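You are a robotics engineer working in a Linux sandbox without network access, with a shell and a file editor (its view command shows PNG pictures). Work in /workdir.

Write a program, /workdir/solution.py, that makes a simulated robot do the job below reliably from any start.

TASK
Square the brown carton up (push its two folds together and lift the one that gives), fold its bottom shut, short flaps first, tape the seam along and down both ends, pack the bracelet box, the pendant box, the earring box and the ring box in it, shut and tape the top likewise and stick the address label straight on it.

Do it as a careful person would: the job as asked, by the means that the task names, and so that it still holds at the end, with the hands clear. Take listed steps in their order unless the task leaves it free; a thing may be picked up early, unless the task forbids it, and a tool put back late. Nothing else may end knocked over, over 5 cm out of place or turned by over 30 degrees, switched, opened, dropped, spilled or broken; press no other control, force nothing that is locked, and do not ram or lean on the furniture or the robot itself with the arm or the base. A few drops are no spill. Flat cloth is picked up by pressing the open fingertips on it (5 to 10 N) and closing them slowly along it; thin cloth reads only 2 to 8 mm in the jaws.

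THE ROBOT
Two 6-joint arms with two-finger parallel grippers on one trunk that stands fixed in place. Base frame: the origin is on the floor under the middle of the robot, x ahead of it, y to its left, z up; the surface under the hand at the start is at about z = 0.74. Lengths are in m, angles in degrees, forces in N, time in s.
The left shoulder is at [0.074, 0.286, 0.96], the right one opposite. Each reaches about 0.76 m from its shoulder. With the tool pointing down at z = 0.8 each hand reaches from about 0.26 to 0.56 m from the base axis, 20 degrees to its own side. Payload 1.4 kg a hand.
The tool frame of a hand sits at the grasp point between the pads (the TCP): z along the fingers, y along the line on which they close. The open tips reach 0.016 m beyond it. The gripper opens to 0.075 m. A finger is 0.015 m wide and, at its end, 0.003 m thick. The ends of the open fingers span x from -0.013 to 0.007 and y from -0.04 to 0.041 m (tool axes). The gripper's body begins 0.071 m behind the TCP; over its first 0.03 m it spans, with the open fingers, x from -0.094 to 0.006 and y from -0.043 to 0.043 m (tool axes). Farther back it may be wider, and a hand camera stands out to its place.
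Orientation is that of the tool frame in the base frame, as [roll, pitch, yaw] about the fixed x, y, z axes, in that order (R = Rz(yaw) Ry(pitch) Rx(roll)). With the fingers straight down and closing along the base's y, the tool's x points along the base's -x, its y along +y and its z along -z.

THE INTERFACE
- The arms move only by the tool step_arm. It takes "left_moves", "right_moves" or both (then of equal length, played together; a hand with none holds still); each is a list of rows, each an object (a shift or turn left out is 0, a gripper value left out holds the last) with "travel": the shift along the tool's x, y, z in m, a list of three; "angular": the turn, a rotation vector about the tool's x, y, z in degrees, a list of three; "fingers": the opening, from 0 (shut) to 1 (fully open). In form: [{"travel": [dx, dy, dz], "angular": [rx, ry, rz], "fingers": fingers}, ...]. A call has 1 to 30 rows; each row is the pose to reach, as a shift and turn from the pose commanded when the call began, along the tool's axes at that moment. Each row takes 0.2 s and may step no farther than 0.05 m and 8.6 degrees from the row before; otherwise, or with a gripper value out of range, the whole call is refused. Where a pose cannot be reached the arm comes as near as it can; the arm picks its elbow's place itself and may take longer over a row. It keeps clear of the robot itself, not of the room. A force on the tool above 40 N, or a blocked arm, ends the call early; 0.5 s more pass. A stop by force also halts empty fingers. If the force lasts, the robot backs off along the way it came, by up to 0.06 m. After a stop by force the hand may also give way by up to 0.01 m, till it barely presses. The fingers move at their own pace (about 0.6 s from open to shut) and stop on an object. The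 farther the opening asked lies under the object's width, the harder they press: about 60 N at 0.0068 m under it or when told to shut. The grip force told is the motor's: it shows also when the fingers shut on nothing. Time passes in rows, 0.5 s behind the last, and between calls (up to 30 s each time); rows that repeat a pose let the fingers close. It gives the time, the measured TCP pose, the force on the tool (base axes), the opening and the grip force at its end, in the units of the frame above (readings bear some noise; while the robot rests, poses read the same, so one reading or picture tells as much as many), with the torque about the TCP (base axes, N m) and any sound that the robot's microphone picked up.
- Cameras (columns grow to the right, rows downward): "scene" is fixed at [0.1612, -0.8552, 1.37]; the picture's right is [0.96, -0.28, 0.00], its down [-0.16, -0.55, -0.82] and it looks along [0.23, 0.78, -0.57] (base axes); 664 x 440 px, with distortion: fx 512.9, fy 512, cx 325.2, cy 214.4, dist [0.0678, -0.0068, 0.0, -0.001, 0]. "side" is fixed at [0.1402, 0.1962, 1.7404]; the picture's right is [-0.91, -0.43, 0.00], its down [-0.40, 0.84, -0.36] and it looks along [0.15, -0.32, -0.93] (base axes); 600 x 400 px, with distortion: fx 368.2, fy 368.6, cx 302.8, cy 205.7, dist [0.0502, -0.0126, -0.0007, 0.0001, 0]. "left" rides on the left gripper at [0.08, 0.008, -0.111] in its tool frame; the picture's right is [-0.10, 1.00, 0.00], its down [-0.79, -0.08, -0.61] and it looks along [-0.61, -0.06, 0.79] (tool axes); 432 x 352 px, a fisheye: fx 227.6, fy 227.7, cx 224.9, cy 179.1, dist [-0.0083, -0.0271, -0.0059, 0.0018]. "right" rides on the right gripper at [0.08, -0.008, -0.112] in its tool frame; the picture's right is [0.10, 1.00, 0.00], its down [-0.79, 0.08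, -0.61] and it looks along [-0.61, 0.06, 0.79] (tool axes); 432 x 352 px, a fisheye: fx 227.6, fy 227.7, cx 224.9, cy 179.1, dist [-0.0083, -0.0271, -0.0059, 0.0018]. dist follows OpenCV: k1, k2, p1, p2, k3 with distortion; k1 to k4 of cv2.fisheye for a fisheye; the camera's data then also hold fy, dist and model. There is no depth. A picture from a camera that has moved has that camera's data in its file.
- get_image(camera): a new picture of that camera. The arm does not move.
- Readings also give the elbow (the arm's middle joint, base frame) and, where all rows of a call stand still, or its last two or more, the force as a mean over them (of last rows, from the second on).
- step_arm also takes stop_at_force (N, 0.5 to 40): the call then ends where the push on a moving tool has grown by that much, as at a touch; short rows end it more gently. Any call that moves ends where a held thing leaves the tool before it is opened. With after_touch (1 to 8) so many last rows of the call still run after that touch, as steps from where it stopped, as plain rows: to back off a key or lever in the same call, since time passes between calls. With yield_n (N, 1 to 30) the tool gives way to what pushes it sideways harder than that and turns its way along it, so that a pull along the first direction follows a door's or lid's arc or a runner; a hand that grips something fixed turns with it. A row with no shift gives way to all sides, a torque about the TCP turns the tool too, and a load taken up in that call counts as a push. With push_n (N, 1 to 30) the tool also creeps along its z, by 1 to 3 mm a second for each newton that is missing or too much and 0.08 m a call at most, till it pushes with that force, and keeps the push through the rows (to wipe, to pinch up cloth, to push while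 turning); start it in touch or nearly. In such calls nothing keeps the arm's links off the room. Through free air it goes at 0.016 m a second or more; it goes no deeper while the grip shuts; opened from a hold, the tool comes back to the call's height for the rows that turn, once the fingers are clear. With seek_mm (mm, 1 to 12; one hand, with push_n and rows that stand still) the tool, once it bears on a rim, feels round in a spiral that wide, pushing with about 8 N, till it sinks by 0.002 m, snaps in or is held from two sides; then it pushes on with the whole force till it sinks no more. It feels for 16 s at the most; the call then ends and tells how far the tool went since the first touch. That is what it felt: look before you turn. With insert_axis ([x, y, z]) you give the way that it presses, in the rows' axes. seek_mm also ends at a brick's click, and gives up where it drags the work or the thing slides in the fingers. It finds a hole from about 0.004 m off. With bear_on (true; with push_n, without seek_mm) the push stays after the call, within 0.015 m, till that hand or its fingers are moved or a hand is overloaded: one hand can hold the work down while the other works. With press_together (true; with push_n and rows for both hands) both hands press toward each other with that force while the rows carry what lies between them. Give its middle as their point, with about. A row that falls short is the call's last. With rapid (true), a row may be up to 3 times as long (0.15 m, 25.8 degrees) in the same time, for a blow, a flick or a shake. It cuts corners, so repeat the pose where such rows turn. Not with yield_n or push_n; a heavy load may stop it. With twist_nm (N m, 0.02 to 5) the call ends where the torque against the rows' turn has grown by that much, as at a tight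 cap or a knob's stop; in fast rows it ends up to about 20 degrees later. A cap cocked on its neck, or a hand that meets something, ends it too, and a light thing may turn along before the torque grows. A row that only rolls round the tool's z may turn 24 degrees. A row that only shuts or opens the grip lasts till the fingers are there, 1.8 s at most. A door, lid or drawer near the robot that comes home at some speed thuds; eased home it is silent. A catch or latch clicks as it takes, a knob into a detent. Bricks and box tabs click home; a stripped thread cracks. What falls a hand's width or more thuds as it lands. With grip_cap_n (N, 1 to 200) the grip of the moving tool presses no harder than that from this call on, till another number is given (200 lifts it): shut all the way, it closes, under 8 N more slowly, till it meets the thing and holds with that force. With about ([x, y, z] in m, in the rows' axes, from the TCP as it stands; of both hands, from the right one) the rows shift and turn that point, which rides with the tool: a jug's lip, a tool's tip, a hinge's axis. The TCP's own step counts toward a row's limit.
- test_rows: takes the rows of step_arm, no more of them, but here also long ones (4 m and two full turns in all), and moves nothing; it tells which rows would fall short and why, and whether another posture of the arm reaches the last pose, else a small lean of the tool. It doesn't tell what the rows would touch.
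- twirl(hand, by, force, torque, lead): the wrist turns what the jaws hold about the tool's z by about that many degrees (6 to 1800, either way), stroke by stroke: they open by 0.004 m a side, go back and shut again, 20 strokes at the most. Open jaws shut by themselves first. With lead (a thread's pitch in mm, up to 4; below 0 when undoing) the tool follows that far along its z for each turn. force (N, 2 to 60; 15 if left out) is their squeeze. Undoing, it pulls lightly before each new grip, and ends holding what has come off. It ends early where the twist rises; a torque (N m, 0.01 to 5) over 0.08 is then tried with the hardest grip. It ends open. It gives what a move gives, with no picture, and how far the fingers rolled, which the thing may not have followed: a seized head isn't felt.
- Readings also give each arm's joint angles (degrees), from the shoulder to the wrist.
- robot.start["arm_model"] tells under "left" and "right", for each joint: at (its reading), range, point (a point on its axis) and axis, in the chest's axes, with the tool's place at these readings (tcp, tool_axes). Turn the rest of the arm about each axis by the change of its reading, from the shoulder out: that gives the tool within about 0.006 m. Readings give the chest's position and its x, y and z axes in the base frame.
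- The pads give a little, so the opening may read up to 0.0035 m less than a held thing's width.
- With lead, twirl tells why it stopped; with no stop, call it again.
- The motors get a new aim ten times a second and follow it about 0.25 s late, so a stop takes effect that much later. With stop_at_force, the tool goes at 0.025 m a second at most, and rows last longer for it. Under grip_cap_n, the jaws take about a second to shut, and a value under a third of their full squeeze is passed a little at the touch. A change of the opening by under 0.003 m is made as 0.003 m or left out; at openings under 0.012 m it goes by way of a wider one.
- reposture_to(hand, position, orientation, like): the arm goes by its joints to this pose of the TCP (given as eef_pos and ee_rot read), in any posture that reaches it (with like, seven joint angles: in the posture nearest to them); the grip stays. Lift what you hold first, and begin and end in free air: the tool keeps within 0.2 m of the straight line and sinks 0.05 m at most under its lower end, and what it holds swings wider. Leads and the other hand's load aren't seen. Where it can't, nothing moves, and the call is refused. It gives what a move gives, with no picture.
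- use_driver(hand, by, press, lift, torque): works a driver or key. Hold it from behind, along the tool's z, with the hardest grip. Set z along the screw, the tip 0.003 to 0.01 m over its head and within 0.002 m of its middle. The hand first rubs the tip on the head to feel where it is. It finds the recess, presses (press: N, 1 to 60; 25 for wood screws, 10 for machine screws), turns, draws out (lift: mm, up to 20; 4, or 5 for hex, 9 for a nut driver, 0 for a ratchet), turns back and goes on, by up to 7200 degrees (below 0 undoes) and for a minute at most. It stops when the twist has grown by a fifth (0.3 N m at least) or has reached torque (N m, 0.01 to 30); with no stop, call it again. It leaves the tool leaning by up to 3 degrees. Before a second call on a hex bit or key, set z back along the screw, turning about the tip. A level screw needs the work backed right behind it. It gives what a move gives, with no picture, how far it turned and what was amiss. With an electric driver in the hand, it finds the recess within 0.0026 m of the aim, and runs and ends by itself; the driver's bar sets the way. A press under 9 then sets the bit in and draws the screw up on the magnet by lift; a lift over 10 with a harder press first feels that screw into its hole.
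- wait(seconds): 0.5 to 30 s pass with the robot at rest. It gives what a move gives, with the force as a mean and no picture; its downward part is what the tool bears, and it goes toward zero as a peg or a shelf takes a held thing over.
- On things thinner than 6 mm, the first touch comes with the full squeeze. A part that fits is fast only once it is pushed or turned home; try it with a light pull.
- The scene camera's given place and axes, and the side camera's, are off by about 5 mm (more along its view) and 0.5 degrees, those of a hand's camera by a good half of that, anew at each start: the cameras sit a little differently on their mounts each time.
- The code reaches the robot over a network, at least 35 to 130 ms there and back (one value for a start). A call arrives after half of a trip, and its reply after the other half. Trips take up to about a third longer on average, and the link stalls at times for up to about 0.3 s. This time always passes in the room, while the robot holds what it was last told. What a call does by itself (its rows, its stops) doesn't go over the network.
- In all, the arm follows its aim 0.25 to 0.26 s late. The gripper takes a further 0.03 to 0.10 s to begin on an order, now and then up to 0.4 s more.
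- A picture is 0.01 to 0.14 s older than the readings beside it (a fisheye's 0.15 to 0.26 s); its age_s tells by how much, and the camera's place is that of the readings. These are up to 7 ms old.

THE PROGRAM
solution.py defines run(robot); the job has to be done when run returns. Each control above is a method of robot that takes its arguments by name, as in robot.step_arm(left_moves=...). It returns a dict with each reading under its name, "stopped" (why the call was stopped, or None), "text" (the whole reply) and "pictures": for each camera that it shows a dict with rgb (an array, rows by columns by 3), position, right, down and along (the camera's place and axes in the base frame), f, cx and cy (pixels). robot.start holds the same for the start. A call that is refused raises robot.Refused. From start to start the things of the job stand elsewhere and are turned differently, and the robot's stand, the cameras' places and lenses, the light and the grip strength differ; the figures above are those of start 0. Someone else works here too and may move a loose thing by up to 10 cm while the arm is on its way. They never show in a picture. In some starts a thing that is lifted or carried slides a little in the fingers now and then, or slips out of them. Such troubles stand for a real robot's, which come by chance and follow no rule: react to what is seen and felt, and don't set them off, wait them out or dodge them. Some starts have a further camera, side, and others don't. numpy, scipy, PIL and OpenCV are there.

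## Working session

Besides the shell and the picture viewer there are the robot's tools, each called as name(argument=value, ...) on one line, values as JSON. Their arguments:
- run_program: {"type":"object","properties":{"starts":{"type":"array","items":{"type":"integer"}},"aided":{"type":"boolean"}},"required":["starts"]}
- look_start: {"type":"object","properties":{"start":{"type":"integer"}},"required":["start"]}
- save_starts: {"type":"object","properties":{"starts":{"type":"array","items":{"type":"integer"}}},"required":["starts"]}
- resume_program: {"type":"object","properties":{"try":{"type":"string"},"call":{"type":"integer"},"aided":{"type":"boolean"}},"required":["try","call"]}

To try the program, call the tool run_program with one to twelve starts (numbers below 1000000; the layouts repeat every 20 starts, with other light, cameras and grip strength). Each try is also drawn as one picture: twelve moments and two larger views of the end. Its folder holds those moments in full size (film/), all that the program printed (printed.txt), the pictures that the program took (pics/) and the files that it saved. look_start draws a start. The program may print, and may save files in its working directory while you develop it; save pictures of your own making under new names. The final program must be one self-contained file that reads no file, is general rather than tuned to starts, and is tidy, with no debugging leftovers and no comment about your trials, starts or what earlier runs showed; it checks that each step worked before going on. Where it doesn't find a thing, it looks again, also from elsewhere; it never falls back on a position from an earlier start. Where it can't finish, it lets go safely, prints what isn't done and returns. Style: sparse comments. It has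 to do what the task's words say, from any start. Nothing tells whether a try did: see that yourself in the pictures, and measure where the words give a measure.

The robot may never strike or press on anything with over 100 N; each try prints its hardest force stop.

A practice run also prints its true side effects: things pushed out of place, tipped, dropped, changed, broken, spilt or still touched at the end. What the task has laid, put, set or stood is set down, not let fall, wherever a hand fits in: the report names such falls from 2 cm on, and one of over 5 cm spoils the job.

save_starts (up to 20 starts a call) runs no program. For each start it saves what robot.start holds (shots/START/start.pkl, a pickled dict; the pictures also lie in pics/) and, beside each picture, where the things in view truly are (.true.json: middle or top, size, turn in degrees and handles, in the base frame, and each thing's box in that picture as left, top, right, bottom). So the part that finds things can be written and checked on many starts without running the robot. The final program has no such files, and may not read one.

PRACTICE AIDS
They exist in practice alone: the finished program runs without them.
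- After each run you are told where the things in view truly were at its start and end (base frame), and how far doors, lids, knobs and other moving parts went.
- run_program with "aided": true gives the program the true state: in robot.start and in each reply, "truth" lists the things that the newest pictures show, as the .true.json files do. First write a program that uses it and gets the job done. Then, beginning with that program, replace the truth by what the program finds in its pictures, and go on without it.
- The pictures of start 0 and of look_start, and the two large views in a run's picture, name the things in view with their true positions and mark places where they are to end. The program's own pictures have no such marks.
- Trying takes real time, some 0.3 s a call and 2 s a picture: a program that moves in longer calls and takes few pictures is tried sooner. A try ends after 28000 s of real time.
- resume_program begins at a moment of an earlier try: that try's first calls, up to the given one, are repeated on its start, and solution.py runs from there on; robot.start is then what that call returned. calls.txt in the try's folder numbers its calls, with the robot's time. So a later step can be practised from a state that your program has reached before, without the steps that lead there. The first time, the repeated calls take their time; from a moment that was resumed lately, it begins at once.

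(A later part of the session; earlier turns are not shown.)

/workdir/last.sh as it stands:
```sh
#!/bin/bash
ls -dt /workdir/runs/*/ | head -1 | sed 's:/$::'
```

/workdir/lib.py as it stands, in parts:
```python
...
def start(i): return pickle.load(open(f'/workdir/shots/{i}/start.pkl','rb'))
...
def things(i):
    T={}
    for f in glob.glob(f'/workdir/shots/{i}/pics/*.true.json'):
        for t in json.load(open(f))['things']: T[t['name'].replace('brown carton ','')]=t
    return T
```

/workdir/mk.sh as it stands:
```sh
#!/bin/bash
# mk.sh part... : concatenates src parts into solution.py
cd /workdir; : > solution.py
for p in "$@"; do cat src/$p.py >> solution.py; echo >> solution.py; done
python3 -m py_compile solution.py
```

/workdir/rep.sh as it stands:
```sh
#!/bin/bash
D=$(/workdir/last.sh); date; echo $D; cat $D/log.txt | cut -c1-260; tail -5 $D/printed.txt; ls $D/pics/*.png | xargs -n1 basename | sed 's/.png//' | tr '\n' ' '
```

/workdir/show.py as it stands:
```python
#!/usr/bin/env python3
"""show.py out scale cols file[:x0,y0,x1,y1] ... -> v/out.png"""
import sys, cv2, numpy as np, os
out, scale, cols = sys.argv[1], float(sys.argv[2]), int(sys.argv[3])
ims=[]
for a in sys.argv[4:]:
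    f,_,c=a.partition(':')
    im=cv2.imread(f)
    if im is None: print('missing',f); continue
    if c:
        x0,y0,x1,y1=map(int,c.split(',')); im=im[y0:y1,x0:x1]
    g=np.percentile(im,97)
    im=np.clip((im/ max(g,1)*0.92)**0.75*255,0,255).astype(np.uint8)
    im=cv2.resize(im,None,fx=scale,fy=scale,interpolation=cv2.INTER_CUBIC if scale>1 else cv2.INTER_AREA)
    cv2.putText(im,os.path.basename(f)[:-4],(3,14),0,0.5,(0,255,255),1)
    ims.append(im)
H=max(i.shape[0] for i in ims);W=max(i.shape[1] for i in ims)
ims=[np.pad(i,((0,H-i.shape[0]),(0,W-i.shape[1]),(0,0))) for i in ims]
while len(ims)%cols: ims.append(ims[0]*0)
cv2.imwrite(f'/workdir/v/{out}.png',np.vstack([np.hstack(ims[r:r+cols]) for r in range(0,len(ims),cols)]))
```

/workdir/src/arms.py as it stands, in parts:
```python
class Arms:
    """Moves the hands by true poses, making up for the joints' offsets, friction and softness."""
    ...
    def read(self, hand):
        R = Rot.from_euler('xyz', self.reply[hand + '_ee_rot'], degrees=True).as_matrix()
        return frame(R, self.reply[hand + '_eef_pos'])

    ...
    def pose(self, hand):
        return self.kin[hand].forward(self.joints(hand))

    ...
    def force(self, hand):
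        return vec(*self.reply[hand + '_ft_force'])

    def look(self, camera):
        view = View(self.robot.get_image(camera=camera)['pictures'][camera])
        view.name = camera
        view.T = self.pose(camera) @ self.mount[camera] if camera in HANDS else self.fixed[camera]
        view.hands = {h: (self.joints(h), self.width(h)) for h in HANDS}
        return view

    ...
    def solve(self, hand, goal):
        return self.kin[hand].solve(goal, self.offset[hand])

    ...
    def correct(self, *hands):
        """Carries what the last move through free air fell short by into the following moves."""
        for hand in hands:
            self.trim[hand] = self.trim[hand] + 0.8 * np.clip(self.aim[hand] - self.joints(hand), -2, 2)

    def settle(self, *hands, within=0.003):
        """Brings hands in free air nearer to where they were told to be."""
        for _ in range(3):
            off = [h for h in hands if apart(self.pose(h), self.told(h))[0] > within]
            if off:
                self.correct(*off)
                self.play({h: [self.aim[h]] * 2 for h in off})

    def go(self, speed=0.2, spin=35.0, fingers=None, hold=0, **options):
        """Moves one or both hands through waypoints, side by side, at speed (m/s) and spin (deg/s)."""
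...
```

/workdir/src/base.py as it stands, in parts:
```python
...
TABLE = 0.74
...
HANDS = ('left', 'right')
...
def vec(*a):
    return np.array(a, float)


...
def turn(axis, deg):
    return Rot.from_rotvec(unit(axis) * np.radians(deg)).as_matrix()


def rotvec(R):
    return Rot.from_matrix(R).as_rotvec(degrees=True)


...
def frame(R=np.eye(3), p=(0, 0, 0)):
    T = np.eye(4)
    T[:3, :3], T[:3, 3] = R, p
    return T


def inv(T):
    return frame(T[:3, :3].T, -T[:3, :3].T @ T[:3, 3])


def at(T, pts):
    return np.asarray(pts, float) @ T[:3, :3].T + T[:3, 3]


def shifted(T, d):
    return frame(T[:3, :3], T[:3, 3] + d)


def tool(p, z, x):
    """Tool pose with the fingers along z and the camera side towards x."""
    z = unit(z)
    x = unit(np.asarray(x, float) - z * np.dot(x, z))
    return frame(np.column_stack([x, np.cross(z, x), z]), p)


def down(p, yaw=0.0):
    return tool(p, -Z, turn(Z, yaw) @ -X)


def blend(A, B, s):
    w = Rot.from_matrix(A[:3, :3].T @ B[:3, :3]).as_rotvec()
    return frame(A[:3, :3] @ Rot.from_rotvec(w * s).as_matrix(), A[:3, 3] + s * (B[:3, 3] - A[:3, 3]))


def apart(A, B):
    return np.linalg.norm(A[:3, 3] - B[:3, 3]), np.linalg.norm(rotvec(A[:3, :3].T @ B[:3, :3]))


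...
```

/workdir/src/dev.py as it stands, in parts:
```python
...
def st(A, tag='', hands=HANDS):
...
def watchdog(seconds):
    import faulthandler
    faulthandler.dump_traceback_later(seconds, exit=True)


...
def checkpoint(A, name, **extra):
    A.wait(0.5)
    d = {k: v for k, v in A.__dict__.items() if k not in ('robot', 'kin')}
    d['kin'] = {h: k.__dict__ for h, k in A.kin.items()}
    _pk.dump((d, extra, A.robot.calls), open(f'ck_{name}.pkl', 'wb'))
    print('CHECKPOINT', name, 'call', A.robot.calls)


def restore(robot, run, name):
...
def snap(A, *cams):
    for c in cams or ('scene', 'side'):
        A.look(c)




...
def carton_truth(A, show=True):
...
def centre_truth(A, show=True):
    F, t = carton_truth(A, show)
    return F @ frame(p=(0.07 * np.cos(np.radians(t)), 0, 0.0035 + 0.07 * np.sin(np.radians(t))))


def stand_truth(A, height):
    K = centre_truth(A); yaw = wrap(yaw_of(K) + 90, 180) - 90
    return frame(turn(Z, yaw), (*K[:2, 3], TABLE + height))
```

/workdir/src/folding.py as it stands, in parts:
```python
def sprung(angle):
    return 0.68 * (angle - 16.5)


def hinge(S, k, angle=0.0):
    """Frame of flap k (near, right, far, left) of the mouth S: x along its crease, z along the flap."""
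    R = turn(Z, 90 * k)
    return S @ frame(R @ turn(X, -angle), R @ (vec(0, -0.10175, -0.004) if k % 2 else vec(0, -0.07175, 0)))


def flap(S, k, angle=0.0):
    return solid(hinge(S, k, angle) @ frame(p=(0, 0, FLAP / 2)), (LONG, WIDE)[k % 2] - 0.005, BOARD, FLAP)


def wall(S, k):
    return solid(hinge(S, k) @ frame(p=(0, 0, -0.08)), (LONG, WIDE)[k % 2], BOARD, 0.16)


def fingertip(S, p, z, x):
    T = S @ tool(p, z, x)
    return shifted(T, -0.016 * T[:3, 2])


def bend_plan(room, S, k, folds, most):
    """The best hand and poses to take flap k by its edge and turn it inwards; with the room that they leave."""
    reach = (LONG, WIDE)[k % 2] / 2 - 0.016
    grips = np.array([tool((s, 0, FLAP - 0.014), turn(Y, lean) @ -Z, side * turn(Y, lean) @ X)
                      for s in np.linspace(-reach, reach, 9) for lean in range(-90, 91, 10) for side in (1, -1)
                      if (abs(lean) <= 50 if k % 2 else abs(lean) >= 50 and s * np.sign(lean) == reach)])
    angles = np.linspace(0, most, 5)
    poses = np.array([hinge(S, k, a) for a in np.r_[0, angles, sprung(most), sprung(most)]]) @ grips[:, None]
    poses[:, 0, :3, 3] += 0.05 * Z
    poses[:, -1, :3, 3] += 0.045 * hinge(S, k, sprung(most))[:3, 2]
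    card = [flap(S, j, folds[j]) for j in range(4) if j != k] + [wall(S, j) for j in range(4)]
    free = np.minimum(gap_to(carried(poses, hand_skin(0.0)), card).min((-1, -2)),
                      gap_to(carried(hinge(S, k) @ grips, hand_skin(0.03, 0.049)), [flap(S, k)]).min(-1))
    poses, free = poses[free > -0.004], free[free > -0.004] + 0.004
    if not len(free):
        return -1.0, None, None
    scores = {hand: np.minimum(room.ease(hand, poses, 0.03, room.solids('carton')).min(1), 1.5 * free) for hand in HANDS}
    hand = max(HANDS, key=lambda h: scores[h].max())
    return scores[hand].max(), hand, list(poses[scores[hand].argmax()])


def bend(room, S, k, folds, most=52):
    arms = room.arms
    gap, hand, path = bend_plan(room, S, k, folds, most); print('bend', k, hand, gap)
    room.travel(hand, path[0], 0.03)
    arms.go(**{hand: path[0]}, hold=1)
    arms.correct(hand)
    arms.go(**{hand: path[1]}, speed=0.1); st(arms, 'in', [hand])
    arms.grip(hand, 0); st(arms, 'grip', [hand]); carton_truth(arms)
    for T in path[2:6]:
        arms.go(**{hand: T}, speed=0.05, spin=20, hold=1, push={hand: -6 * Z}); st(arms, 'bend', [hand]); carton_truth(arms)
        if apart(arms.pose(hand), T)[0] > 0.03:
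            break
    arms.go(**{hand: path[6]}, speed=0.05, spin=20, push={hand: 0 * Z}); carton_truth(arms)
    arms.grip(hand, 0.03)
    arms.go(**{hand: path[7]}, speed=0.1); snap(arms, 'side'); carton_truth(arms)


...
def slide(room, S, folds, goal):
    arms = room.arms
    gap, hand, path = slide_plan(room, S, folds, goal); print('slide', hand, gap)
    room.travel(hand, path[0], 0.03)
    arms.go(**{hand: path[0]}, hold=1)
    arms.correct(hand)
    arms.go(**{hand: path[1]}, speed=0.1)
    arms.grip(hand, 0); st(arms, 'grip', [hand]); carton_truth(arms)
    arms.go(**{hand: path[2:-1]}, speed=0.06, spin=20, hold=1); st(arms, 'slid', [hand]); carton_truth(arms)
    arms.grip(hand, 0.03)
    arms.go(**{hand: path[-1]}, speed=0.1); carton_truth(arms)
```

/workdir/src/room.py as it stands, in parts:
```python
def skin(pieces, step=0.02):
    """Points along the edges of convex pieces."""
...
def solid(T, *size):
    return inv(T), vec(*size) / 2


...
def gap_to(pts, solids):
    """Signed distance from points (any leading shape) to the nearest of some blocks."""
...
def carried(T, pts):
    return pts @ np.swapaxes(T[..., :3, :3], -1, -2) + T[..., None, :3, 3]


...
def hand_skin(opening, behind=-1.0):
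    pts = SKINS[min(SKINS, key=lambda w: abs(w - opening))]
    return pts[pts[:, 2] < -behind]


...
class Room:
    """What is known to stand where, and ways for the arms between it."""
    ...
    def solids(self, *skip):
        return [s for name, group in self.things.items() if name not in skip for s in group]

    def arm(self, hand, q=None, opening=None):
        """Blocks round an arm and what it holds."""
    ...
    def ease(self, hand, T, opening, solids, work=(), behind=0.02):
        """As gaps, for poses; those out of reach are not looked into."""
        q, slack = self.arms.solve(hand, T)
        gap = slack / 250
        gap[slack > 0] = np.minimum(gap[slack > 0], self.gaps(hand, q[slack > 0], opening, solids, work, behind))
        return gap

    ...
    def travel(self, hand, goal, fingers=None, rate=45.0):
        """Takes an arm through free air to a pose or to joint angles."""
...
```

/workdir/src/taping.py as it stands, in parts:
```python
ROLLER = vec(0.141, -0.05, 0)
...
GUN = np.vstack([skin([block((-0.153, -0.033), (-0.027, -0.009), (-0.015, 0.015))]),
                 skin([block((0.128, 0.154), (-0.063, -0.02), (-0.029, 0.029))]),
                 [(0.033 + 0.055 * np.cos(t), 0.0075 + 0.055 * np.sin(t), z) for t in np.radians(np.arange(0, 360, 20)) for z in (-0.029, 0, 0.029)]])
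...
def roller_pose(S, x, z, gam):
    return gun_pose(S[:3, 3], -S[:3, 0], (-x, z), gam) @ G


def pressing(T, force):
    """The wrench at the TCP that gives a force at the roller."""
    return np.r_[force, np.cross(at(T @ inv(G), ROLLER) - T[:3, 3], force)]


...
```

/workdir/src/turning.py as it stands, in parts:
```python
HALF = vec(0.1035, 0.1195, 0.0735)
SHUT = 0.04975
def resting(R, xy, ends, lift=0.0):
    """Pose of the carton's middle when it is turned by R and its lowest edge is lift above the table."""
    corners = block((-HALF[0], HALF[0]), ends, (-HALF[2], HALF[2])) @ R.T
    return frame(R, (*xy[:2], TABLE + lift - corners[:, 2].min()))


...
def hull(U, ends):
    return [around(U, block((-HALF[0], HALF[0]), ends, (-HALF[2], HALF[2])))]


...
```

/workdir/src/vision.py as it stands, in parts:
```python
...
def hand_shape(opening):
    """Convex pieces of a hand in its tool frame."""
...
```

View /workdir/runs/055_start17/film.png

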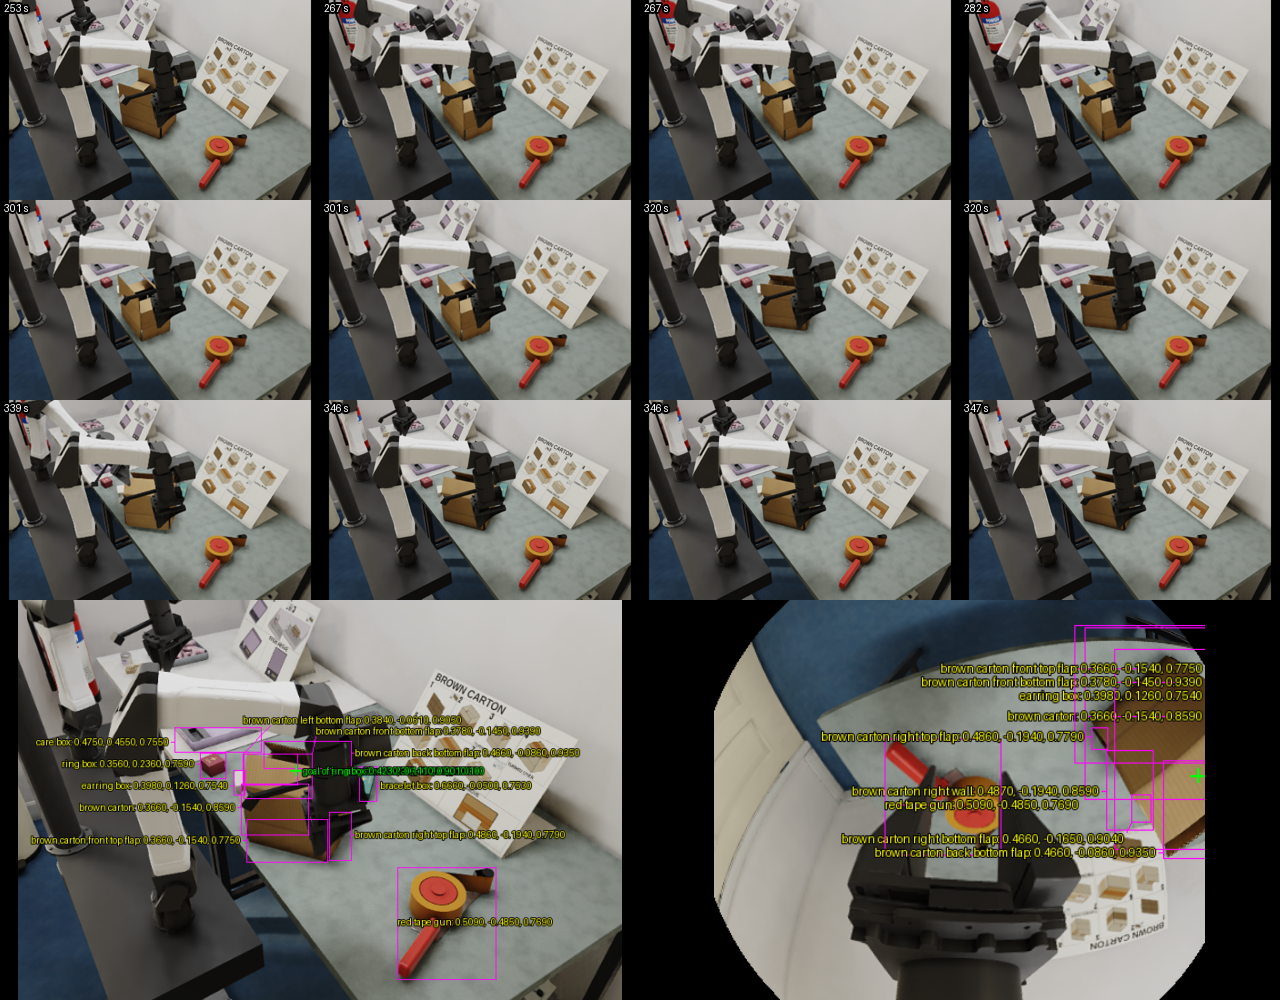

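```bash
cd /workdir; python3 - <<'E'
s=open('src/folding.py').read()
a=s.index("    card = [flap(S, j, folds[j]) for j in range(4) if j != k]"); b=s.index("    if not len(free):")
s=s[:a]+'''    shut = carried(poses, FINE)
    beside = [flap(S, j, folds[j]) for j in range(4) if (j - k) % 2] + [wall(S, j) for j in range(4)]
    free = np.min([gap_to(shut[:, :5], beside).min((-1, -2)), gap_to(shut, [flap(S, (k + 2) % 4, folds[k - 2])]).min((-1, -2)) - 0.008,
                   gap_to(carried(hinge(S, k) @ grips, hand_skin(0.03, 0.049)), [flap(S, k)]).min(-1)], axis=0)
    poses, free = poses[free > 0], free[free > 0]
'''+s[b:]
s=s.replace("def sprung","FINE = skin(hand_shape(0.003), 0.008)\n\n\ndef sprung")
s=s.replace("    arms.go(**{hand: path[-1]}, speed=0.1); carton_truth(arms)\n","    arms.go(**{hand: path[-1]}, speed=0.1); carton_truth(arms)\n    room.things['carton'] = [(T @ S @ inv(goal), half) for T, half in room.things['carton']]\n")
s=s.replace("    arms.correct(hand)\n","    arms.settle(hand)\n")
open('src/folding.py','w').write(s)
E
cat > t.py <<'E'
exec(open('lib.py').read())
for p in ('turning','folding','taping'): exec(open(f'src/{p}.py').read())
class R0: start=start(0)
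A=Arms(R0); room=Room(A)
def desc(S,k,r):
    if r[1] is None: return 'none'
    g=inv(hinge(S,k))@r[2][1]
    return f"{r[0]*1000:4.0f}{r[1][0]} s{g[0,3]*100:+.0f} l{np.degrees(np.arctan2(-g[0,2],-g[2,2])):+.0f} cam{g[2,0]:+.1f}"
for h in (0.1675,0.0995):
  for xy in ((0.34,-0.14),(0.38,-0.14),(0.42,-0.14)):
    for yaw in (-95,-85,-60,-38):
        S=frame(turn(Z,yaw),(*xy,TABLE+h))
        P(h,xy,yaw,'far1',desc(S,2,bend_plan(room,S,2,[0,90,0,90],80)),'| near2',desc(S,0,bend_plan(room,S,0,[0,90,42,90],80)),'| short',desc(S,1,bend_plan(room,S,1,[0,0,0,0],52)),desc(S,3,bend_plan(room,S,3,[0,23,0,0],52)))
E
time python3 t.py
```

```text
0.1675 (0.34, -0.14) -95 far1   16r s-8 l-60 cam+0.9 | near2   15l s-8 l-90 cam-1.0 | short   27r s+1 l-30 cam-0.5    6r s+3 l+10 cam-0.2
0.1675 (0.34, -0.14) -85 far1    2r s-8 l-50 cam+0.8 | near2   12l s-8 l-90 cam-1.0 | short   27r s+1 l-30 cam-0.5    6r s+3 l+10 cam-0.2
0.1675 (0.34, -0.14) -60 far1  -15l s+8 l+80 cam-1.0 | near2   -9l s-8 l-80 cam-1.0 | short   27r s+1 l-30 cam-0.5   13r s+5 l-0 cam+0.0
0.1675 (0.34, -0.14) -38 far1   11l s+8 l+80 cam-1.0 | near2  -19l s-8 l-80 cam-1.0 | short   27r s+1 l-30 cam-0.5    6r s+3 l+10 cam-0.2
0.1675 (0.38, -0.14) -95 far1   20r s-8 l-50 cam+0.8 | near2   15l s-8 l-90 cam-1.0 | short   27r s+1 l-30 cam-0.5    6r s+3 l+10 cam-0.2
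0.1675 (0.38, -0.14) -85 far1   11l s+8 l+80 cam-1.0 | near2   15l s-8 l-90 cam-1.0 | short   27r s+1 l-30 cam-0.5    6r s+3 l+10 cam-0.2
0.1675 (0.38, -0.14) -60 far1   -3l s+8 l+80 cam-1.0 | near2    4l s-8 l-80 cam-1.0 | short   27r s+1 l-30 cam-0.5    8r s+5 l-0 cam+0.0
0.1675 (0.38, -0.14) -38 far1   17l s+8 l+80 cam-1.0 | near2   -5l s-8 l-80 cam-1.0 | short   27r s+1 l-30 cam-0.5    4r s-3 l+30 cam-0.5
0.1675 (0.42, -0.14) -95 far1   20r s-8 l-50 cam+0.8 | near2   15l s-8 l-90 cam-1.0 | short   27r s+1 l-30 cam-0.5    4r s-3 l+30 cam-0.5
0.1675 (0.42, -0.14) -85 far1   18l s+8 l+90 cam-1.0 | near2   15l s-8 l-90 cam-1.0 | short   27r s+1 l-30 cam-0.5    6r s+4 l+10 cam-0.2
0.1675 (0.42, -0.14) -60 far1   12l s+8 l+80 cam-1.0 | near2    6l s-8 l-90 cam-1.0 | short   27r s+1 l-30 cam-0.5    6r s+4 l+10 cam-0.2
0.1675 (0.42, -0.14) -38 far1   18r s+8 l+50 cam+0.8 | near2    4l s-8 l-80 cam-1.0 | short   27r s+1 l-30 cam-0.5    4r s-3 l+30 cam-0.5
0.0995 (0.34, -0.14) -95 far1   12r s-8 l-70 cam+0.9 | near2    4l s-8 l-80 cam-1.0 | short   27r s+1 l-30 cam-0.5   22r s+4 l-0 cam+0.0
0.0995 (0.34, -0.14) -85 far1   16r s-8 l-60 cam+0.9 | near2    4l s-8 l-80 cam-1.0 | short   27r s+1 l-30 cam-0.5   22r s+4 l-0 cam+0.0
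0.0995 (0.34, -0.14) -60 far1  -70r s+8 l+50 cam+0.8 | near2  -69l s-8 l-80 cam-1.0 | short   27r s+1 l-30 cam-0.5   22r s+4 l-0 cam+0.0
0.0995 (0.34, -0.14) -38 far1  -21l s+8 l+80 cam-1.0 | near2  -68r s-8 l-80 cam+1.0 | short   27r s+1 l-30 cam-0.5   22r s+4 l-0 cam+0.0
0.0995 (0.38, -0.14) -95 far1   12r s-8 l-70 cam+0.9 | near2   15l s-8 l-90 cam-1.0 | short   27r s+1 l-30 cam-0.5   22r s+4 l-0 cam+0.0
0.0995 (0.38, -0.14) -85 far1   20r s-8 l-50 cam+0.8 | near2    4l s-8 l-80 cam-1.0 | short   27r s+1 l-30 cam-0.5   22r s+4 l-0 cam+0.0
0.0995 (0.38, -0.14) -60 far1  -61l s+8 l+80 cam-1.0 | near2  -41l s-8 l-80 cam-1.0 | short   27r s+1 l-30 cam-0.5   22r s+4 l-0 cam+0.0
0.0995 (0.38, -0.14) -38 far1   -6r s+8 l+50 cam+0.8 | near2  -60r s-8 l-80 cam+1.0 | short   27r s+1 l-30 cam-0.5    6r s+5 l-0 cam+0.0
0.0995 (0.42, -0.14) -95 far1   16r s-8 l-60 cam+0.9 | near2   15l s-8 l-90 cam-1.0 | short   27r s+1 l-30 cam-0.5   15r s+4 l-0 cam+0.0
0.0995 (0.42, -0.14) -85 far1   10r s-8 l-50 cam+0.8 | near2   15l s-8 l-90 cam-1.0 | short   27r s+1 l-30 cam-0.5   22r s+4 l-0 cam+0.0
0.0995 (0.42, -0.14) -60 far1  -42l s+8 l+80 cam-1.0 | near2  -14l s-8 l-80 cam-1.0 | short   27r s+1 l-30 cam-0.5   22r s+4 l-0 cam+0.0
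0.0995 (0.42, -0.14) -38 far1   -6l s+8 l+80 cam-1.0 | near2  -42l s-8 l-80 cam-1.0 | short   27r s+1 l-30 cam-0.5    6r s+4 l+10 cam-0.2
real	0m19.886s
user	0m19.354s
sys	0m0.615s
```

```bash
cd /workdir; cat >> src/turning.py <<'E'


def tube(S):
    return S @ frame(turn(X, -90), (0, 0, -0.048))


def squeeze_plan(room, hand, way, ends):
    """Poses in which two fingertips bear on an end wall of the carton all along its way; with the room that they leave."""
    side = 1 if hand == 'right' else -1
    turns = [turn(X, roll) @ turn(Y, lean) for roll in range(0, 360, 15) for lean in (-36, -24, -12, 0, 15, 30, 45, 60, 72)]
    grips = np.array([tool((0, 0, 0), R @ X * -side, R @ Z) for R in turns])
    tips = carried(grips, vec((-0.006, 0, 0.016), (0.007, 0, 0.016)))
    grips[:, :3, 3] = side * HALF[0] * X - tips[np.arange(len(tips)), (side * tips[..., 0]).argmin(1)]
    body = carried(grips, hand_skin(0.055, 0.02))
    free = np.minimum(gap_to(body, hull(np.eye(4), ends)).min(-1) * 2, (side * body[..., 0]).min(-1) - 0.005)
    grips, free = grips[free > 0.012], free[free > 0.012]
    clear = frame(p=side * 0.025 * X)
    poses = np.array([way[0] @ clear, *way, way[-1] @ clear]) @ grips[:, None]
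    scores = np.minimum(room.ease(hand, poses, 0.055, room.solids('carton')).min(1), free)
    print('   squeeze', hand, round(scores.max(), 3), np.round(grips[scores.argmax()][:3, 2], 2), np.round(grips[scores.argmax()][:3, 0], 2))
    return scores.max(), list(poses[scores.argmax()])


def lifted(U, goal, ends, lift):
    steps = 3 + int(apart(U, goal)[1] / 15)
    return [U] + [resting(T[:3, :3], T[:2, 3], ends, lift) for T in (blend(U, goal, s) for s in np.linspace(0, 1, steps))] + [goal]


def carry(room, U, goal, ends, lift=0.0, force=10.0):
    """Takes the carton between both hands and sets it down at goal."""
    arms, way = room.arms, lifted(U, goal, ends, lift)
    paths = {hand: squeeze_plan(room, hand, way, ends)[1] for hand in HANDS}
    squeeze = lambda U, force: dict(left=force * U[:3, 0], right=-force * U[:3, 0])
    room.things['carton'] = hull(U, ends)
    for hand in HANDS:
        room.travel(hand, paths[hand][0], 0.05)
    arms.go(**{h: p[0] for h, p in paths.items()}, hold=1)
    arms.settle(*HANDS)
    arms.go(**{h: p[1] for h, p in paths.items()}, speed=0.04, hold=1); st(arms, 'touch'); carton_truth(arms)
    for i, T in enumerate(way):
        arms.go(**{h: p[i + 1] for h, p in paths.items()}, speed=0.06, spin=20, hold=i in (0, len(way) - 1), push=squeeze(T, force)); st(arms, 'carry'); carton_truth(arms)
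    arms.go(**{h: p[-2] for h, p in paths.items()}, hold=1, push=squeeze(goal, 0))
    arms.go(**{h: p[-1] for h, p in paths.items()}, speed=0.05, hold=1); st(arms, 'off'); carton_truth(arms)
    room.things['carton'] = hull(goal, ends)
E
cat > t.py <<'E'
exec(open('lib.py').read())
for p in ('turning','folding','taping'): exec(open(f'src/{p}.py').read())
print=lambda *a:None
class R0: start=start(0)
A=Arms(R0); room=Room(A)
def f(U,goal,ends,lift=0): return [round(squeeze_plan(room,h,lifted(U,goal,ends,lift),ends)[0]*1000) for h in HANDS]
for xy in ((0.34,-0.14),(0.38,-0.14),(0.42,-0.14),(0.38,-0.05)):
    for h in (0.1675,0.0995):
        Sf=frame(turn(Z,-92),(*xy,TABLE+h)); St=frame(turn(Z,-38),(xy[0],-0.15,TABLE+h))
        P(xy,h,'to tape',f(tube(Sf),tube(St),(-0.105,h-0.048)))
    ends=(-SHUT,0.1195)
    for y0 in (-38,-60,-75,-90):
        U=tube(frame(turn(Z,y0),(*xy,TABLE+0.1675)))
        P('  T2',y0,[(y1,d,f(U,resting(turn(Z,y1)@turn(X,-90+d),xy,ends),ends,0.015)) for y1 in (-75,-90) for d in (-90,90)])
E
time python3 t.py
```

```text
(0.34, -0.14) 0.1675 to tape [-32, -144]
(0.34, -0.14) 0.0995 to tape [-35, -115]
  T2 -38 [(-75, -90, [-25, -141]), (-75, 90, [-35, -157]), (-90, -90, [-25, -141]), (-90, 90, [-35, -157])]
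  T2 -60 [(-75, -90, [3, -26]), (-75, 90, [6, -86]), (-90, -90, [3, 9]), (-90, 90, [6, -86])]
  T2 -75 [(-75, -90, [31, 17]), (-75, 90, [29, -7]), (-90, -90, [31, 18]), (-90, 90, [29, -7])]
  T2 -90 [(-75, -90, [31, 14]), (-75, 90, [29, 9]), (-90, -90, [31, 14]), (-90, 90, [29, 4])]
(0.38, -0.14) 0.1675 to tape [-21, -206]
(0.38, -0.14) 0.0995 to tape [-33, -195]
  T2 -38 [(-75, -90, [-17, -199]), (-75, 90, [-17, -167]), (-90, -90, [-17, -199]), (-90, 90, [-17, -188])]
  T2 -60 [(-75, -90, [31, -69]), (-75, 90, [29, -112]), (-90, -90, [31, -13]), (-90, 90, [29, -119])]
  T2 -75 [(-75, -90, [31, -16]), (-75, 90, [29, -38]), (-90, -90, [31, 18]), (-90, 90, [29, -38])]
  T2 -90 [(-75, -90, [31, -16]), (-75, 90, [24, 9]), (-90, -90, [31, 18]), (-90, 90, [29, 9])]
(0.42, -0.14) 0.1675 to tape [9, -216]
(0.42, -0.14) 0.0995 to tape [-6, -206]
  T2 -38 [(-75, -90, [9, -219]), (-75, 90, [-1, -220]), (-90, -90, [9, -217]), (-90, 90, [-1, -220])]
  T2 -60 [(-75, -90, [31, -143]), (-75, 90, [29, -123]), (-90, -90, [31, -59]), (-90, 90, [29, -137])]
  T2 -75 [(-75, -90, [31, -46]), (-75, 90, [29, -65]), (-90, -90, [31, 18]), (-90, 90, [29, -68])]
  T2 -90 [(-75, -90, [31, -32]), (-75, 90, [29, 9]), (-90, -90, [31, 18]), (-90, 90, [29, 9])]
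(0.38, -0.05) 0.1675 to tape [-21, -206]
(0.38, -0.05) 0.0995 to tape [-40, -194]
  T2 -38 [(-75, -90, [-11, -154]), (-75, 90, [-25, -182]), (-90, -90, [-11, -154]), (-90, 90, [-23, -220])]
  T2 -60 [(-75, -90, [29, 18]), (-75, 90, [29, -67]), (-90, -90, [28, 18]), (-90, 90, [29, -136])]
  T2 -75 [(-75, -90, [31, 18]), (-75, 90, [29, 9]), (-90, -90, [29, 18]), (-90, 90, [29, -13])]
  T2 -90 [(-75, -90, [31, -4]), (-75, 90, [24, 14]), (-90, -90, [29, 34]), (-90, 90, [25, 8])]
real	0m5.173s
user	0m4.855s
sys	0m0.453s
```

```bash
cd /workdir; cat > src/x.py <<'E'
def run(robot):
    watchdog(900)
    A,e=restore(robot,'050_start17','top'); S=e['S']; room=Room(A)
    off=e['off'].copy(); off[1]+=0.004
    def step(tag,x,z,gam,F=(0,0),speed=0.04,hold=0,gain=(0,0.5,0)):
        T=shifted(roller_pose(S,x,z,gam),S[:3,:3]@off)
        A.go(right=T,speed=speed,spin=20,hold=hold,push=dict(right=pressing(T,S[:3,:3]@vec(F[0],0,F[1]))))
        g=inv(S)@A.pose('right')@inv(G)
        r=at(g,ROLLER); K=inv(S)@centre_truth(A,False)
        print(tag,x,z,gam,'roller',np.round(r*1000,1),'off',np.round(off*1000),'F',np.round(S[:3,:3].T@A.force('right')),'carton',np.round(K[:3,3]*1000),np.round(rotvec(K[:3,:3]@turn(X,90))))
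        off[:]=np.clip(off+np.array(gain)*(vec(x,0.004,z)-r),-0.025,0.025)
    for x in np.arange(0.045,-0.096,-0.01):
        step('top',round(x,3),0.014,round(np.interp(x,(-0.09,0.06),(-130,-85))),(-3,-12),0.03,gain=(0.4,0.5,0))
    checkpoint(A,'end',S=S,off=off)
    step('edge',-0.103,0.014,-132,(-3,-6),0.02,gain=(0.4,0.5,0))
    step('edge',-0.113,0.010,-133,(-2,-2),0.02,gain=(0.4,0.5,0))
    step('edge',-0.118,0.0,-135,(0,-2),0.02,gain=(0.4,0.5,0.4)); snap(A,'scene')
    for z in (-0.01,-0.02,-0.03,-0.04,-0.05):
        step('wall',round(-0.116-z*0.3,3),z,-137,(1,-2),0.02,gain=(0.4,0.5,0.4))
    snap(A); carton_truth(A)
    checkpoint(A,'down',S=S,off=off)
E
./mk.sh base arms vision survey room carton turning folding taping dev x
```

```text
(no output)
```

resume_program(try="050_start17", call=209, aided=true)

```text
start 17: the program ran to its end; ended at 396 s after 28 calls; force stops 0; side effects: parcel gun is still touched; picture: runs/056_start17/film.png
truly, at the start (base frame, m): brown carton middle [0.468, -0.131, 0.742], turned -91.0 degrees; bracelet box middle [0.666, -0.05, 0.753], turned 44.0 degrees; brown carton inside top [0.426, -0.131, 0.813], turned -91.0 degrees; pendant box middle [0.543, 0.116, 0.755], turned 130.0 degrees; earring box middle [0.398, 0.126, 0.754], turned -22.0 degrees; ring box middle [0.356, 0.236, 0.759], turned -83.0 degrees; address label middle [0.639, 0.101, 0.815], turned -88.0 degrees; brown carton front bottom flap middle [0.384, -0.13, 0.742], turned to 0.0 degrees (shut 90.0, open 0.0); brown carton left bottom flap middle [0.389, -0.1, 0.748], turned to 0.0 degrees (shut 90.0, open 0.0); brown carton back bottom flap middle [0.382, -0.27, 0.751], turned to 0.0 degrees (shut 90.0, open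 0.0); care box middle [0.475, 0.455, 0.755], turned -90.0 degrees; brown carton left wall middle [0.469, -0.101, 0.748], turned to 2.0 degrees (shut 90.0, open 0.0); brown carton right bottom flap middle [0.386, -0.3, 0.744], turned to -0.0 degrees (shut 90.0, open 0.0); brown carton back wall middle [0.466, -0.271, 0.751], turned to 178.0 degrees (shut 90.0, open 0.0); brown carton right wall middle [0.466, -0.302, 0.744], turned to 2.0 degrees (shut 90.0, open 0.0); brown carton left top flap middle [0.549, -0.103, 0.748], turned to 0.0 degrees (shut 90.0, open 0.0)
truly, at the end (base frame, m): brown carton middle [0.338, -0.188, 0.859], turned -60.0 degrees; bracelet box middle [0.666, -0.05, 0.753], turned 44.0 degrees; brown carton inside top [0.4, -0.151, 0.901], turned -60.0 degrees; pendant box middle [0.543, 0.116, 0.755], turned 130.0 degrees; earring box middle [0.398, 0.126, 0.754], turned -22.0 degrees; ring box middle [0.356, 0.236, 0.759], turned -83.0 degrees; address label middle [0.639, 0.101, 0.815], turned -88.0 degrees; red tape gun middle [0.311, 0.013, 0.988], turned -62.0 degrees; brown carton left bottom flap middle [0.367, -0.097, 0.903], turned to 90.0 degrees (shut 90.0, open 0.0); brown carton left wall middle [0.35, -0.065, 0.859], turned to 87.9 degrees (shut 90.0, open 0.0); brown carton front bottom flap middle [0.369, -0.17, 0.907], turned to 90.3 degrees (shut 90.0, open 0.0); brown carton back bottom flap middle [0.434, -0.137, 0.907], turned to 90.2 degrees (shut 90.0, open 0.0); brown carton left top flap middle [0.35, -0.065, 0.779], turned to -0.0 degrees (shut 90.0, open 0.0); brown carton back wall middle [0.465, -0.119, 0.859], turned to 92.1 degrees (shut 90.0, open 0.0); care box middle [0.475, 0.455, 0.755], turned -90.0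 degrees; brown carton right bottom flap middle [0.436, -0.21, 0.903], turned to 90.0 degrees (shut 90.0, open 0.0)
truly, parts that move: brown carton front bottom flap turns from 90 (shut) to 0 (open) degrees: 0 at the start, 0 to 90.3 on the way, 90.3 at the end; brown carton left bottom flap turns from 90 (shut) to 0 (open) degrees: 0 at the start, 0 to 90.2 on the way, 90 at the end; brown carton back bottom flap turns from 90 (shut) to 0 (open) degrees: 0 at the start, 0 to 90.4 on the way, 90.2 at the end; brown carton left wall turns from 90 (shut) to 0 (open) degrees: 2 at the start, 2 to 87.9 on the way, 87.9 at the end; brown carton right bottom flap turns from 90 (shut) to 0 (open) degrees: -0 at the start, -0 to 90.3 on the way, 90 at the end; brown carton back wall turns from 90 (shut) to 0 (open) degrees: 178 at the start, 92.1 to 178 on the way, 92.1 at the end; brown carton right wall turns from 90 (shut) to 0 (open) degrees: 2 at the start, 2 to 87.9 on the way, 87.9 at the end; brown carton left top flap turns from 90 (shut) to 0 (open) degrees: 0 at the start, 0 to 0 on the way, -0 at the end
```

```bash
cd /workdir; ./rep.sh | grep -v route | cut -c1-170
```

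```text
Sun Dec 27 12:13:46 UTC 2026
/workdir/runs/056_start17
   TEXT 210 heard: rip
top 0.045 0.014 -90 roller [36.9  4.9 12.2] off [11.  6.  0.] F [4. 5. 6.] carton [ -0.   0. -48.] [ 0. -0. -0.]
   TEXT 211 heard: rip
top 0.035 0.014 -92 roller [30.9  3.6 11.8] off [15.  6.  0.] F [3. 4. 7.] carton [ -0.   0. -48.] [ 0. -0. -0.]
top 0.025 0.014 -96 roller [21.7  4.4 12.5] off [16.  6.  0.] F [3. 3. 7.] carton [ -0.   0. -48.] [-0. -0. -0.]
   TEXT 213 heard: rip
top 0.015 0.014 -98 roller [14.6  5.5 12.5] off [18.  6.  0.] F [3. 4. 8.] carton [ -0.   0. -48.] [-0. -0. -0.]
top 0.005 0.014 -102 roller [ 2.3  5.3 11.4] off [18.  5.  0.] F [2. 4. 8.] carton [ -0.   0. -48.] [-0. -0. -0.]
   TEXT 215 heard: rip
top -0.005 0.014 -104 roller [-6.7  7.3 11.5] off [19.  4.  0.] F [1. 5. 7.] carton [ -0.   0. -48.] [-0. -0. -0.]
top -0.015 0.014 -108 roller [-17.1   6.4  10.6] off [20.  3.  0.] F [2. 4. 7.] carton [ -0.   0. -48.] [ 0. -0. -0.]
   TEXT 217 heard: rip
top -0.025 0.014 -110 roller [-22.2  10.5  12.1] off [20.  2.  0.] F [ 2. -1.  7.] carton [ -0.   0. -48.] [ 0. -0. -0.]
   TEXT 218 heard: rip
top -0.035 0.014 -114 roller [-36.5  10.1  12.7] off [19. -2.  0.] F [ 2. -1.  9.] carton [  0.   1. -48.] [ 0. -0. -0.]
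top -0.045 0.014 -117 roller [-45.8   7.8  13.1] off [20. -5.  0.] F [3. 2. 7.] carton [  0.   0. -48.] [ 0. -0. -0.]
   TEXT 220 heard: rip
top -0.055 0.014 -120 roller [-55.2   5.5  12.5] off [20. -7.  0.] F [ 4. -3.  1.] carton [  0.   0. -48.] [ 0. -0. -0.]
top -0.065 0.014 -122 roller [-64.9   2.9  12.2] off [20. -7.  0.] F [ 5. -3.  2.] carton [  0.   0. -48.] [ 0. -0. -0.]
   TEXT 222 heard: rip
top -0.075 0.014 -126 roller [-71.    1.7  11.7] off [20. -7.  0.] F [ 4. -3.  2.] carton [  0.   0. -48.] [ 0. -0. -0.]
top -0.085 0.014 -128 roller [-79.6   0.2  11.2] off [19. -6.  0.] F [ 6. -3.  2.] carton [  0.   0. -48.] [ 0. -0. -0.]
top -0.095 0.014 -130 roller [-86.4  -0.8  10.4] off [16. -4.  0.] F [ 6. -4.  3.] carton [  0.   0. -48.] [ 0. -0. -0.]
CHECKPOINT end call 225
   TEXT 226 heard: rip
edge -0.103 0.014 -132 roller [-101.3    1.8   12. ] off [13. -1.  0.] F [ 6. -4. -2.] carton [ -1.   1. -47.] [-0. -1. -0.]
edge -0.113 0.01 -133 roller [-117.6    1.3   -1.4] off [12. -0.  0.] F [ 8. -4. -7.] carton [  1.   1. -48.] [0. 0. 0.]
edge -0.118 0.0 -135 roller [-109.6    2.1   -4.6] off [14.  1.  0.] F [-0.  1. -1.] carton [  5.   0. -49.] [0. 0. 0.]
wall -0.113 -0.01 -137 roller [-100.1    0.6  -11.9] off [11.  2.  2.] F [ 0. -0.  0.] carton [ 14.  -1. -49.] [-0.  0.  1.]
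wall -0.11 -0.02 -137 roller [-100.7    1.9  -19.6] off [6. 4. 3.] F [-0.  0.  0.] carton [ 14.  -1. -49.] [-0.  0.  1.]
wall -0.107 -0.03 -137 roller [-101.1    3.4  -28.6] off [2. 5. 2.] F [-1.  0. -0.] carton [ 14.  -1. -49.] [-0.  0.  1.]
wall -0.104 -0.04 -137 roller [-100.5    3.   -38.2] off [-0.  5.  2.] F [ 1. -1.  1.] carton [ 14.  -1. -48.] [0. 0. 2.]
wall -0.101 -0.05 -137 roller [-100.1    3.   -49.2] off [-2.  6.  1.] F [-1. -1.  1.] carton [ 14.  -1. -49.] [0. 0. 2.]
    carton c[ 0.411 -0.147  0.859] rpy[-89.9   0.1 -58.7] skew 88 bot[90.3, 90.0, 90.2, 90.0] top[nan, nan, nan, -0.0] n8 err0.6
CHECKPOINT down call 237
278_scene 284_scene 285_side 
```

```bash
cd /workdir; D=runs/056_start17; ./show.py a 2 2 $D/pics/284_scene.png:200,90,460,290 $D/pics/285_side.png:220,70,480,270
```

```text
(no output)
```

View /workdir/v/a.png

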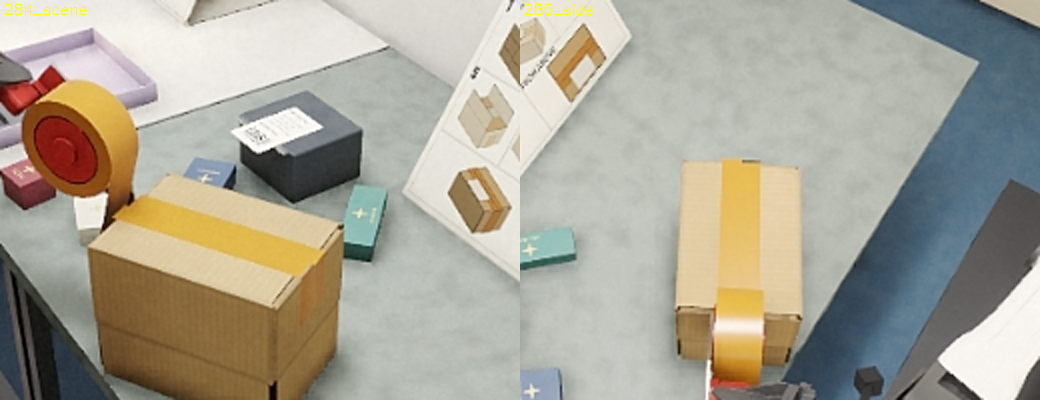

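```bash
cd /workdir; cat > t.py <<'E'
exec(open('lib.py').read())
for p in ('turning','folding','taping'): exec(open(f'src/{p}.py').read())
print=lambda *a:None
class R0: start=start(0)
A=Arms(R0); room=Room(A); room.held['right']=at(inv(G),GUN)
styles=[(b,l,r) for b in range(-120,31,15) for l in (15,30,45,60,70,80) for r in range(-180,180,30)]
turns=[turn(Z,b)@turn(Y,-l)@turn(Z,r) for b,l,r in styles]
for h in (0.1675,0.0995):
 for xy in ((0.36,-0.15),(0.41,-0.15),(0.38,-0.22),(0.38,-0.08)):
  for yaw in (-45,-60,-75,-85):
    S=frame(turn(Z,yaw),(*xy,TABLE+h)); work=[solid(S@frame(p=(0,0,-h/2)),0.207,0.147,h)]
    guns=[roller_pose(S,x,z,g) for x,z,g in ((-0.09,0.014,-130),(-0.116,0,-135),(-0.116,-0.05,-135),(-0.125,-0.05,-108))]
    st0=[roller_pose(S,x,z,g) for x,z,g in ((0.135,-0.055,-65),(0.116,0.01,-68),(0.06,0.014,-85),(0,0.014,-102))]
    r0=room.ease('right',np.array(guns+st0),0.022,[],work)
    right=[s for T in guns for s in room.arm('right',A.solve('right',T)[0],0.022)]
    out=[]
    for x in (-0.06,-0.02,0.03):
        poses=np.array([[fingertip(S,(x,0.055,z),R@-Z,R@-X) for z in (0.03,0.004)] for R in turns])
        g=room.ease('left',poses,0.0,right,work).min(1); out.append((round(g.max()*1000),styles[g.argmax()]))
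    P(h,xy,yaw,np.round(r0*1000).astype(int),out)
E
time python3 t.py
```

```text
0.1675 (0.36, -0.15) -45 [143 121  85 102  84  93 147 150] [(3, (-75, 70, 60)), (14, (-75, 80, -180)), (21, (-75, 80, -180))]
0.1675 (0.36, -0.15) -60 [117  93  85 102 108 122 147 150] [(0, (-30, 70, 150)), (-1, (-45, 80, -90)), (-2, (-45, 45, -180))]
0.1675 (0.36, -0.15) -75 [ 84  68  68 102 123 152 147 150] [(-2, (-30, 30, -60)), (-5, (0, 15, 150)), (-10, (-30, 45, -180))]
0.1675 (0.36, -0.15) -85 [ 66  54  54 102  95 152 147 150] [(0, (-15, 30, -180)), (-3, (0, 60, 150)), (-1, (30, 30, -120))]
0.1675 (0.41, -0.15) -45 [143 135  85 102  90  99 147 150] [(3, (-60, 80, 30)), (11, (-60, 80, 150)), (0, (-60, 60, -180))]
0.1675 (0.41, -0.15) -60 [143 123  88 102 119 133 147 150] [(-3, (15, 80, -120)), (0, (15, 60, 120)), (-2, (15, 80, -120))]
0.1675 (0.41, -0.15) -75 [109  89  89 102 123 152 147 150] [(-1, (0, 15, -90)), (-1, (30, 60, 120)), (-1, (30, 80, -120))]
0.1675 (0.41, -0.15) -85 [ 85  70  70 102 123 152 147 150] [(-1, (15, 15, 150)), (0, (0, 60, -90)), (-7, (0, 60, 150))]
0.1675 (0.38, -0.22) -45 [140 128  85 102  67  72 112 150] [(3, (-45, 80, 30)), (13, (-75, 70, -180)), (23, (-60, 80, 90))]
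0.1675 (0.38, -0.22) -60 [143 113  85 102  86  95 147 150] [(-3, (-45, 30, -180)), (-11, (0, 80, -120)), (-5, (-30, 60, 150))]
0.1675 (0.38, -0.22) -75 [108  86  86 102 110 124 147 150] [(-2, (-15, 60, -90)), (-12, (15, 80, -120)), (-8, (-30, 80, 90))]
0.1675 (0.38, -0.22) -85 [ 87  70  70 102 106 147 147 150] [(0, (30, 80, 120)), (-2, (30, 30, -120)), (-1, (30, 70, -120))]
0.1675 (0.38, -0.08) -45 [143 135  85 102 114 126 147 150] [(3, (-60, 80, 30)), (3, (-60, 80, 90)), (-2, (0, 80, 120))]
0.1675 (0.38, -0.08) -60 [121 100  85 102 123 152 147 150] [(-1, (15, 30, -120)), (0, (15, 60, -120)), (0, (15, 70, -120))]
0.1675 (0.38, -0.08) -75 [ 84  70  70 102 123 152 147 150] [(-6, (30, 30, -120)), (0, (30, 60, -120)), (-2, (30, 70, 120))]
0.1675 (0.38, -0.08) -85 [ 65 -16  46 102 106 152 147 150] [(-4, (-15, 15, -60)), (-1, (-15, 45, -60)), (0, (0, 60, -90))]
0.0995 (0.36, -0.15) -45 [ 87  67  17  43  84  93 147 133] [(3, (-75, 70, 60)), (14, (-75, 80, -180)), (23, (-60, 80, 60))]
0.0995 (0.36, -0.15) -60 [ 87  67  17  43 108 122 147 125] [(0, (-30, 70, 150)), (-1, (-45, 80, -90)), (-2, (-45, 45, -180))]
0.0995 (0.36, -0.15) -75 [ 84  67  20  48  88 121 128 121] [(-2, (-30, 30, -60)), (-5, (0, 15, 150)), (-5, (-30, 30, -180))]
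0.0995 (0.36, -0.15) -85 [ 66  54  25  54  48  96 119 120] [(0, (-15, 30, -180)), (-3, (0, 60, 150)), (0, (30, 15, -120))]
0.0995 (0.41, -0.15) -45 [ 92  67  18  53  90  99 147 150] [(3, (-60, 80, 30)), (12, (-75, 70, -150)), (5, (-60, 80, 150))]
0.0995 (0.41, -0.15) -60 [ 95  71  22  55 119 133 147 147] [(-3, (15, 80, -120)), (0, (15, 60, 120)), (-2, (15, 80, -120))]
0.0995 (0.41, -0.15) -75 [102  78  35  65 123 152 147 140] [(-1, (0, 15, -90)), (-1, (30, 60, 120)), (-1, (30, 80, -120))]
0.0995 (0.41, -0.15) -85 [ 85  70  62  80  97 126 141 139] [(-1, (15, 15, 150)), (0, (0, 60, -90)), (-7, (0, 60, 150))]
0.0995 (0.38, -0.22) -45 [ 78  67  17  43  67  72 112 141] [(3, (-75, 70, 60)), (13, (-75, 70, -180)), (23, (-60, 80, 90))]
0.0995 (0.38, -0.22) -60 [ 88  67  17  46  86  95 147 129] [(-3, (-45, 30, -180)), (-6, (-60, 70, -180)), (-5, (-30, 60, 150))]
0.0995 (0.38, -0.22) -75 [ 94  72  24  54 108 124 137 127] [(-2, (-15, 60, -90)), (-11, (-45, 80, -180)), (-7, (-45, 80, -30))]
0.0995 (0.38, -0.22) -85 [ 87  70  35  61  68 106 127 126] [(0, (30, 80, 120)), (-2, (30, 30, -120)), (-1, (30, 70, -120))]
0.0995 (0.38, -0.08) -45 [ 87  67  17  43 114 126 147 143] [(3, (-75, 70, 60)), (13, (-75, 60, -150)), (5, (-60, 70, -180))]
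0.0995 (0.38, -0.08) -60 [ 88  67  17  46 123 152 147 132] [(-1, (15, 30, -120)), (0, (15, 60, -120)), (0, (15, 70, -120))]
0.0995 (0.38, -0.08) -75 [ 84  70  24  54 108 135 137 127] [(-6, (-60, 45, -120)), (0, (30, 60, -120)), (-2, (-30, 15, -60))]
0.0995 (0.38, -0.08) -85 [ 65  54  35  61  66 106 127 126] [(-4, (-15, 15, -60)), (-1, (-15, 45, -60)), (0, (0, 60, -90))]
real	0m50.471s
user	0m49.721s
sys	0m0.843s
```

```bash
cd /workdir; cat > src/x.py <<'E'
def run(robot):
    watchdog(900)
    A,e=restore(robot,'056_start17','down'); S=e['S']; room=Room(A)
    off=e['off'].copy()
    def step(tag,x,z,gam,F=(0,0),speed=0.04,hold=0,gain=(0,0.5,0)):
        T=shifted(roller_pose(S,x,z,gam),S[:3,:3]@off)
        A.go(right=T,speed=speed,spin=20,hold=hold,push=dict(right=pressing(T,S[:3,:3]@vec(F[0],0,F[1]))))
        g=inv(S)@A.pose('right')@inv(G)
        r=at(g,ROLLER); K=inv(S)@centre_truth(A,False)
        print(tag,x,z,gam,'roller',np.round(r*1000,1),'off',np.round(off*1000),'F',np.round(S[:3,:3].T@A.force('right')),'carton',np.round(K[:3,3]*1000),np.round(rotvec(K[:3,:3]@turn(X,90))))
        off[:]=np.clip(off+np.array(gain)*(vec(x,0.004,z)-r),-0.025,0.025)
    A.look('right')
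    for x,z in ((-0.092,-0.048),(-0.084,-0.052)):
        step('in',x,z,-137,(1,-2),0.03,gain=(0.4,0.5,0.4))
    A.look('right')
    for g in (-128,-120,-112,-104,-96):
        step('tilt',-0.086,-0.052,g,(1,-2),0.03,gain=(0.4,0.5,0.4))
    A.look('right')
    for x,z in ((-0.09,-0.06),(-0.11,-0.06),(-0.13,-0.05),(-0.16,-0.02)):
        step('away',x,z,-100,(0,0),0.03,gain=(0.4,0.5,0.4))
    A.look('right')
    S=stand_truth(A,0.1675); room.held['right']=at(inv(G),GUN); room.things['carton']=[solid(S@frame(p=(0,0,-0.08)),0.207,0.147,0.17)]
    room.travel('right',roller_pose(S,0.17,0.03,-70),rate=25); snap(A)
    room.travel('left',down((0.30,0.13,0.93),-60)); A.look('left')
    checkpoint(A,'cut',S=S,off=off)
E
./mk.sh base arms vision survey room carton turning folding taping dev x
```

```text
(no output)
```

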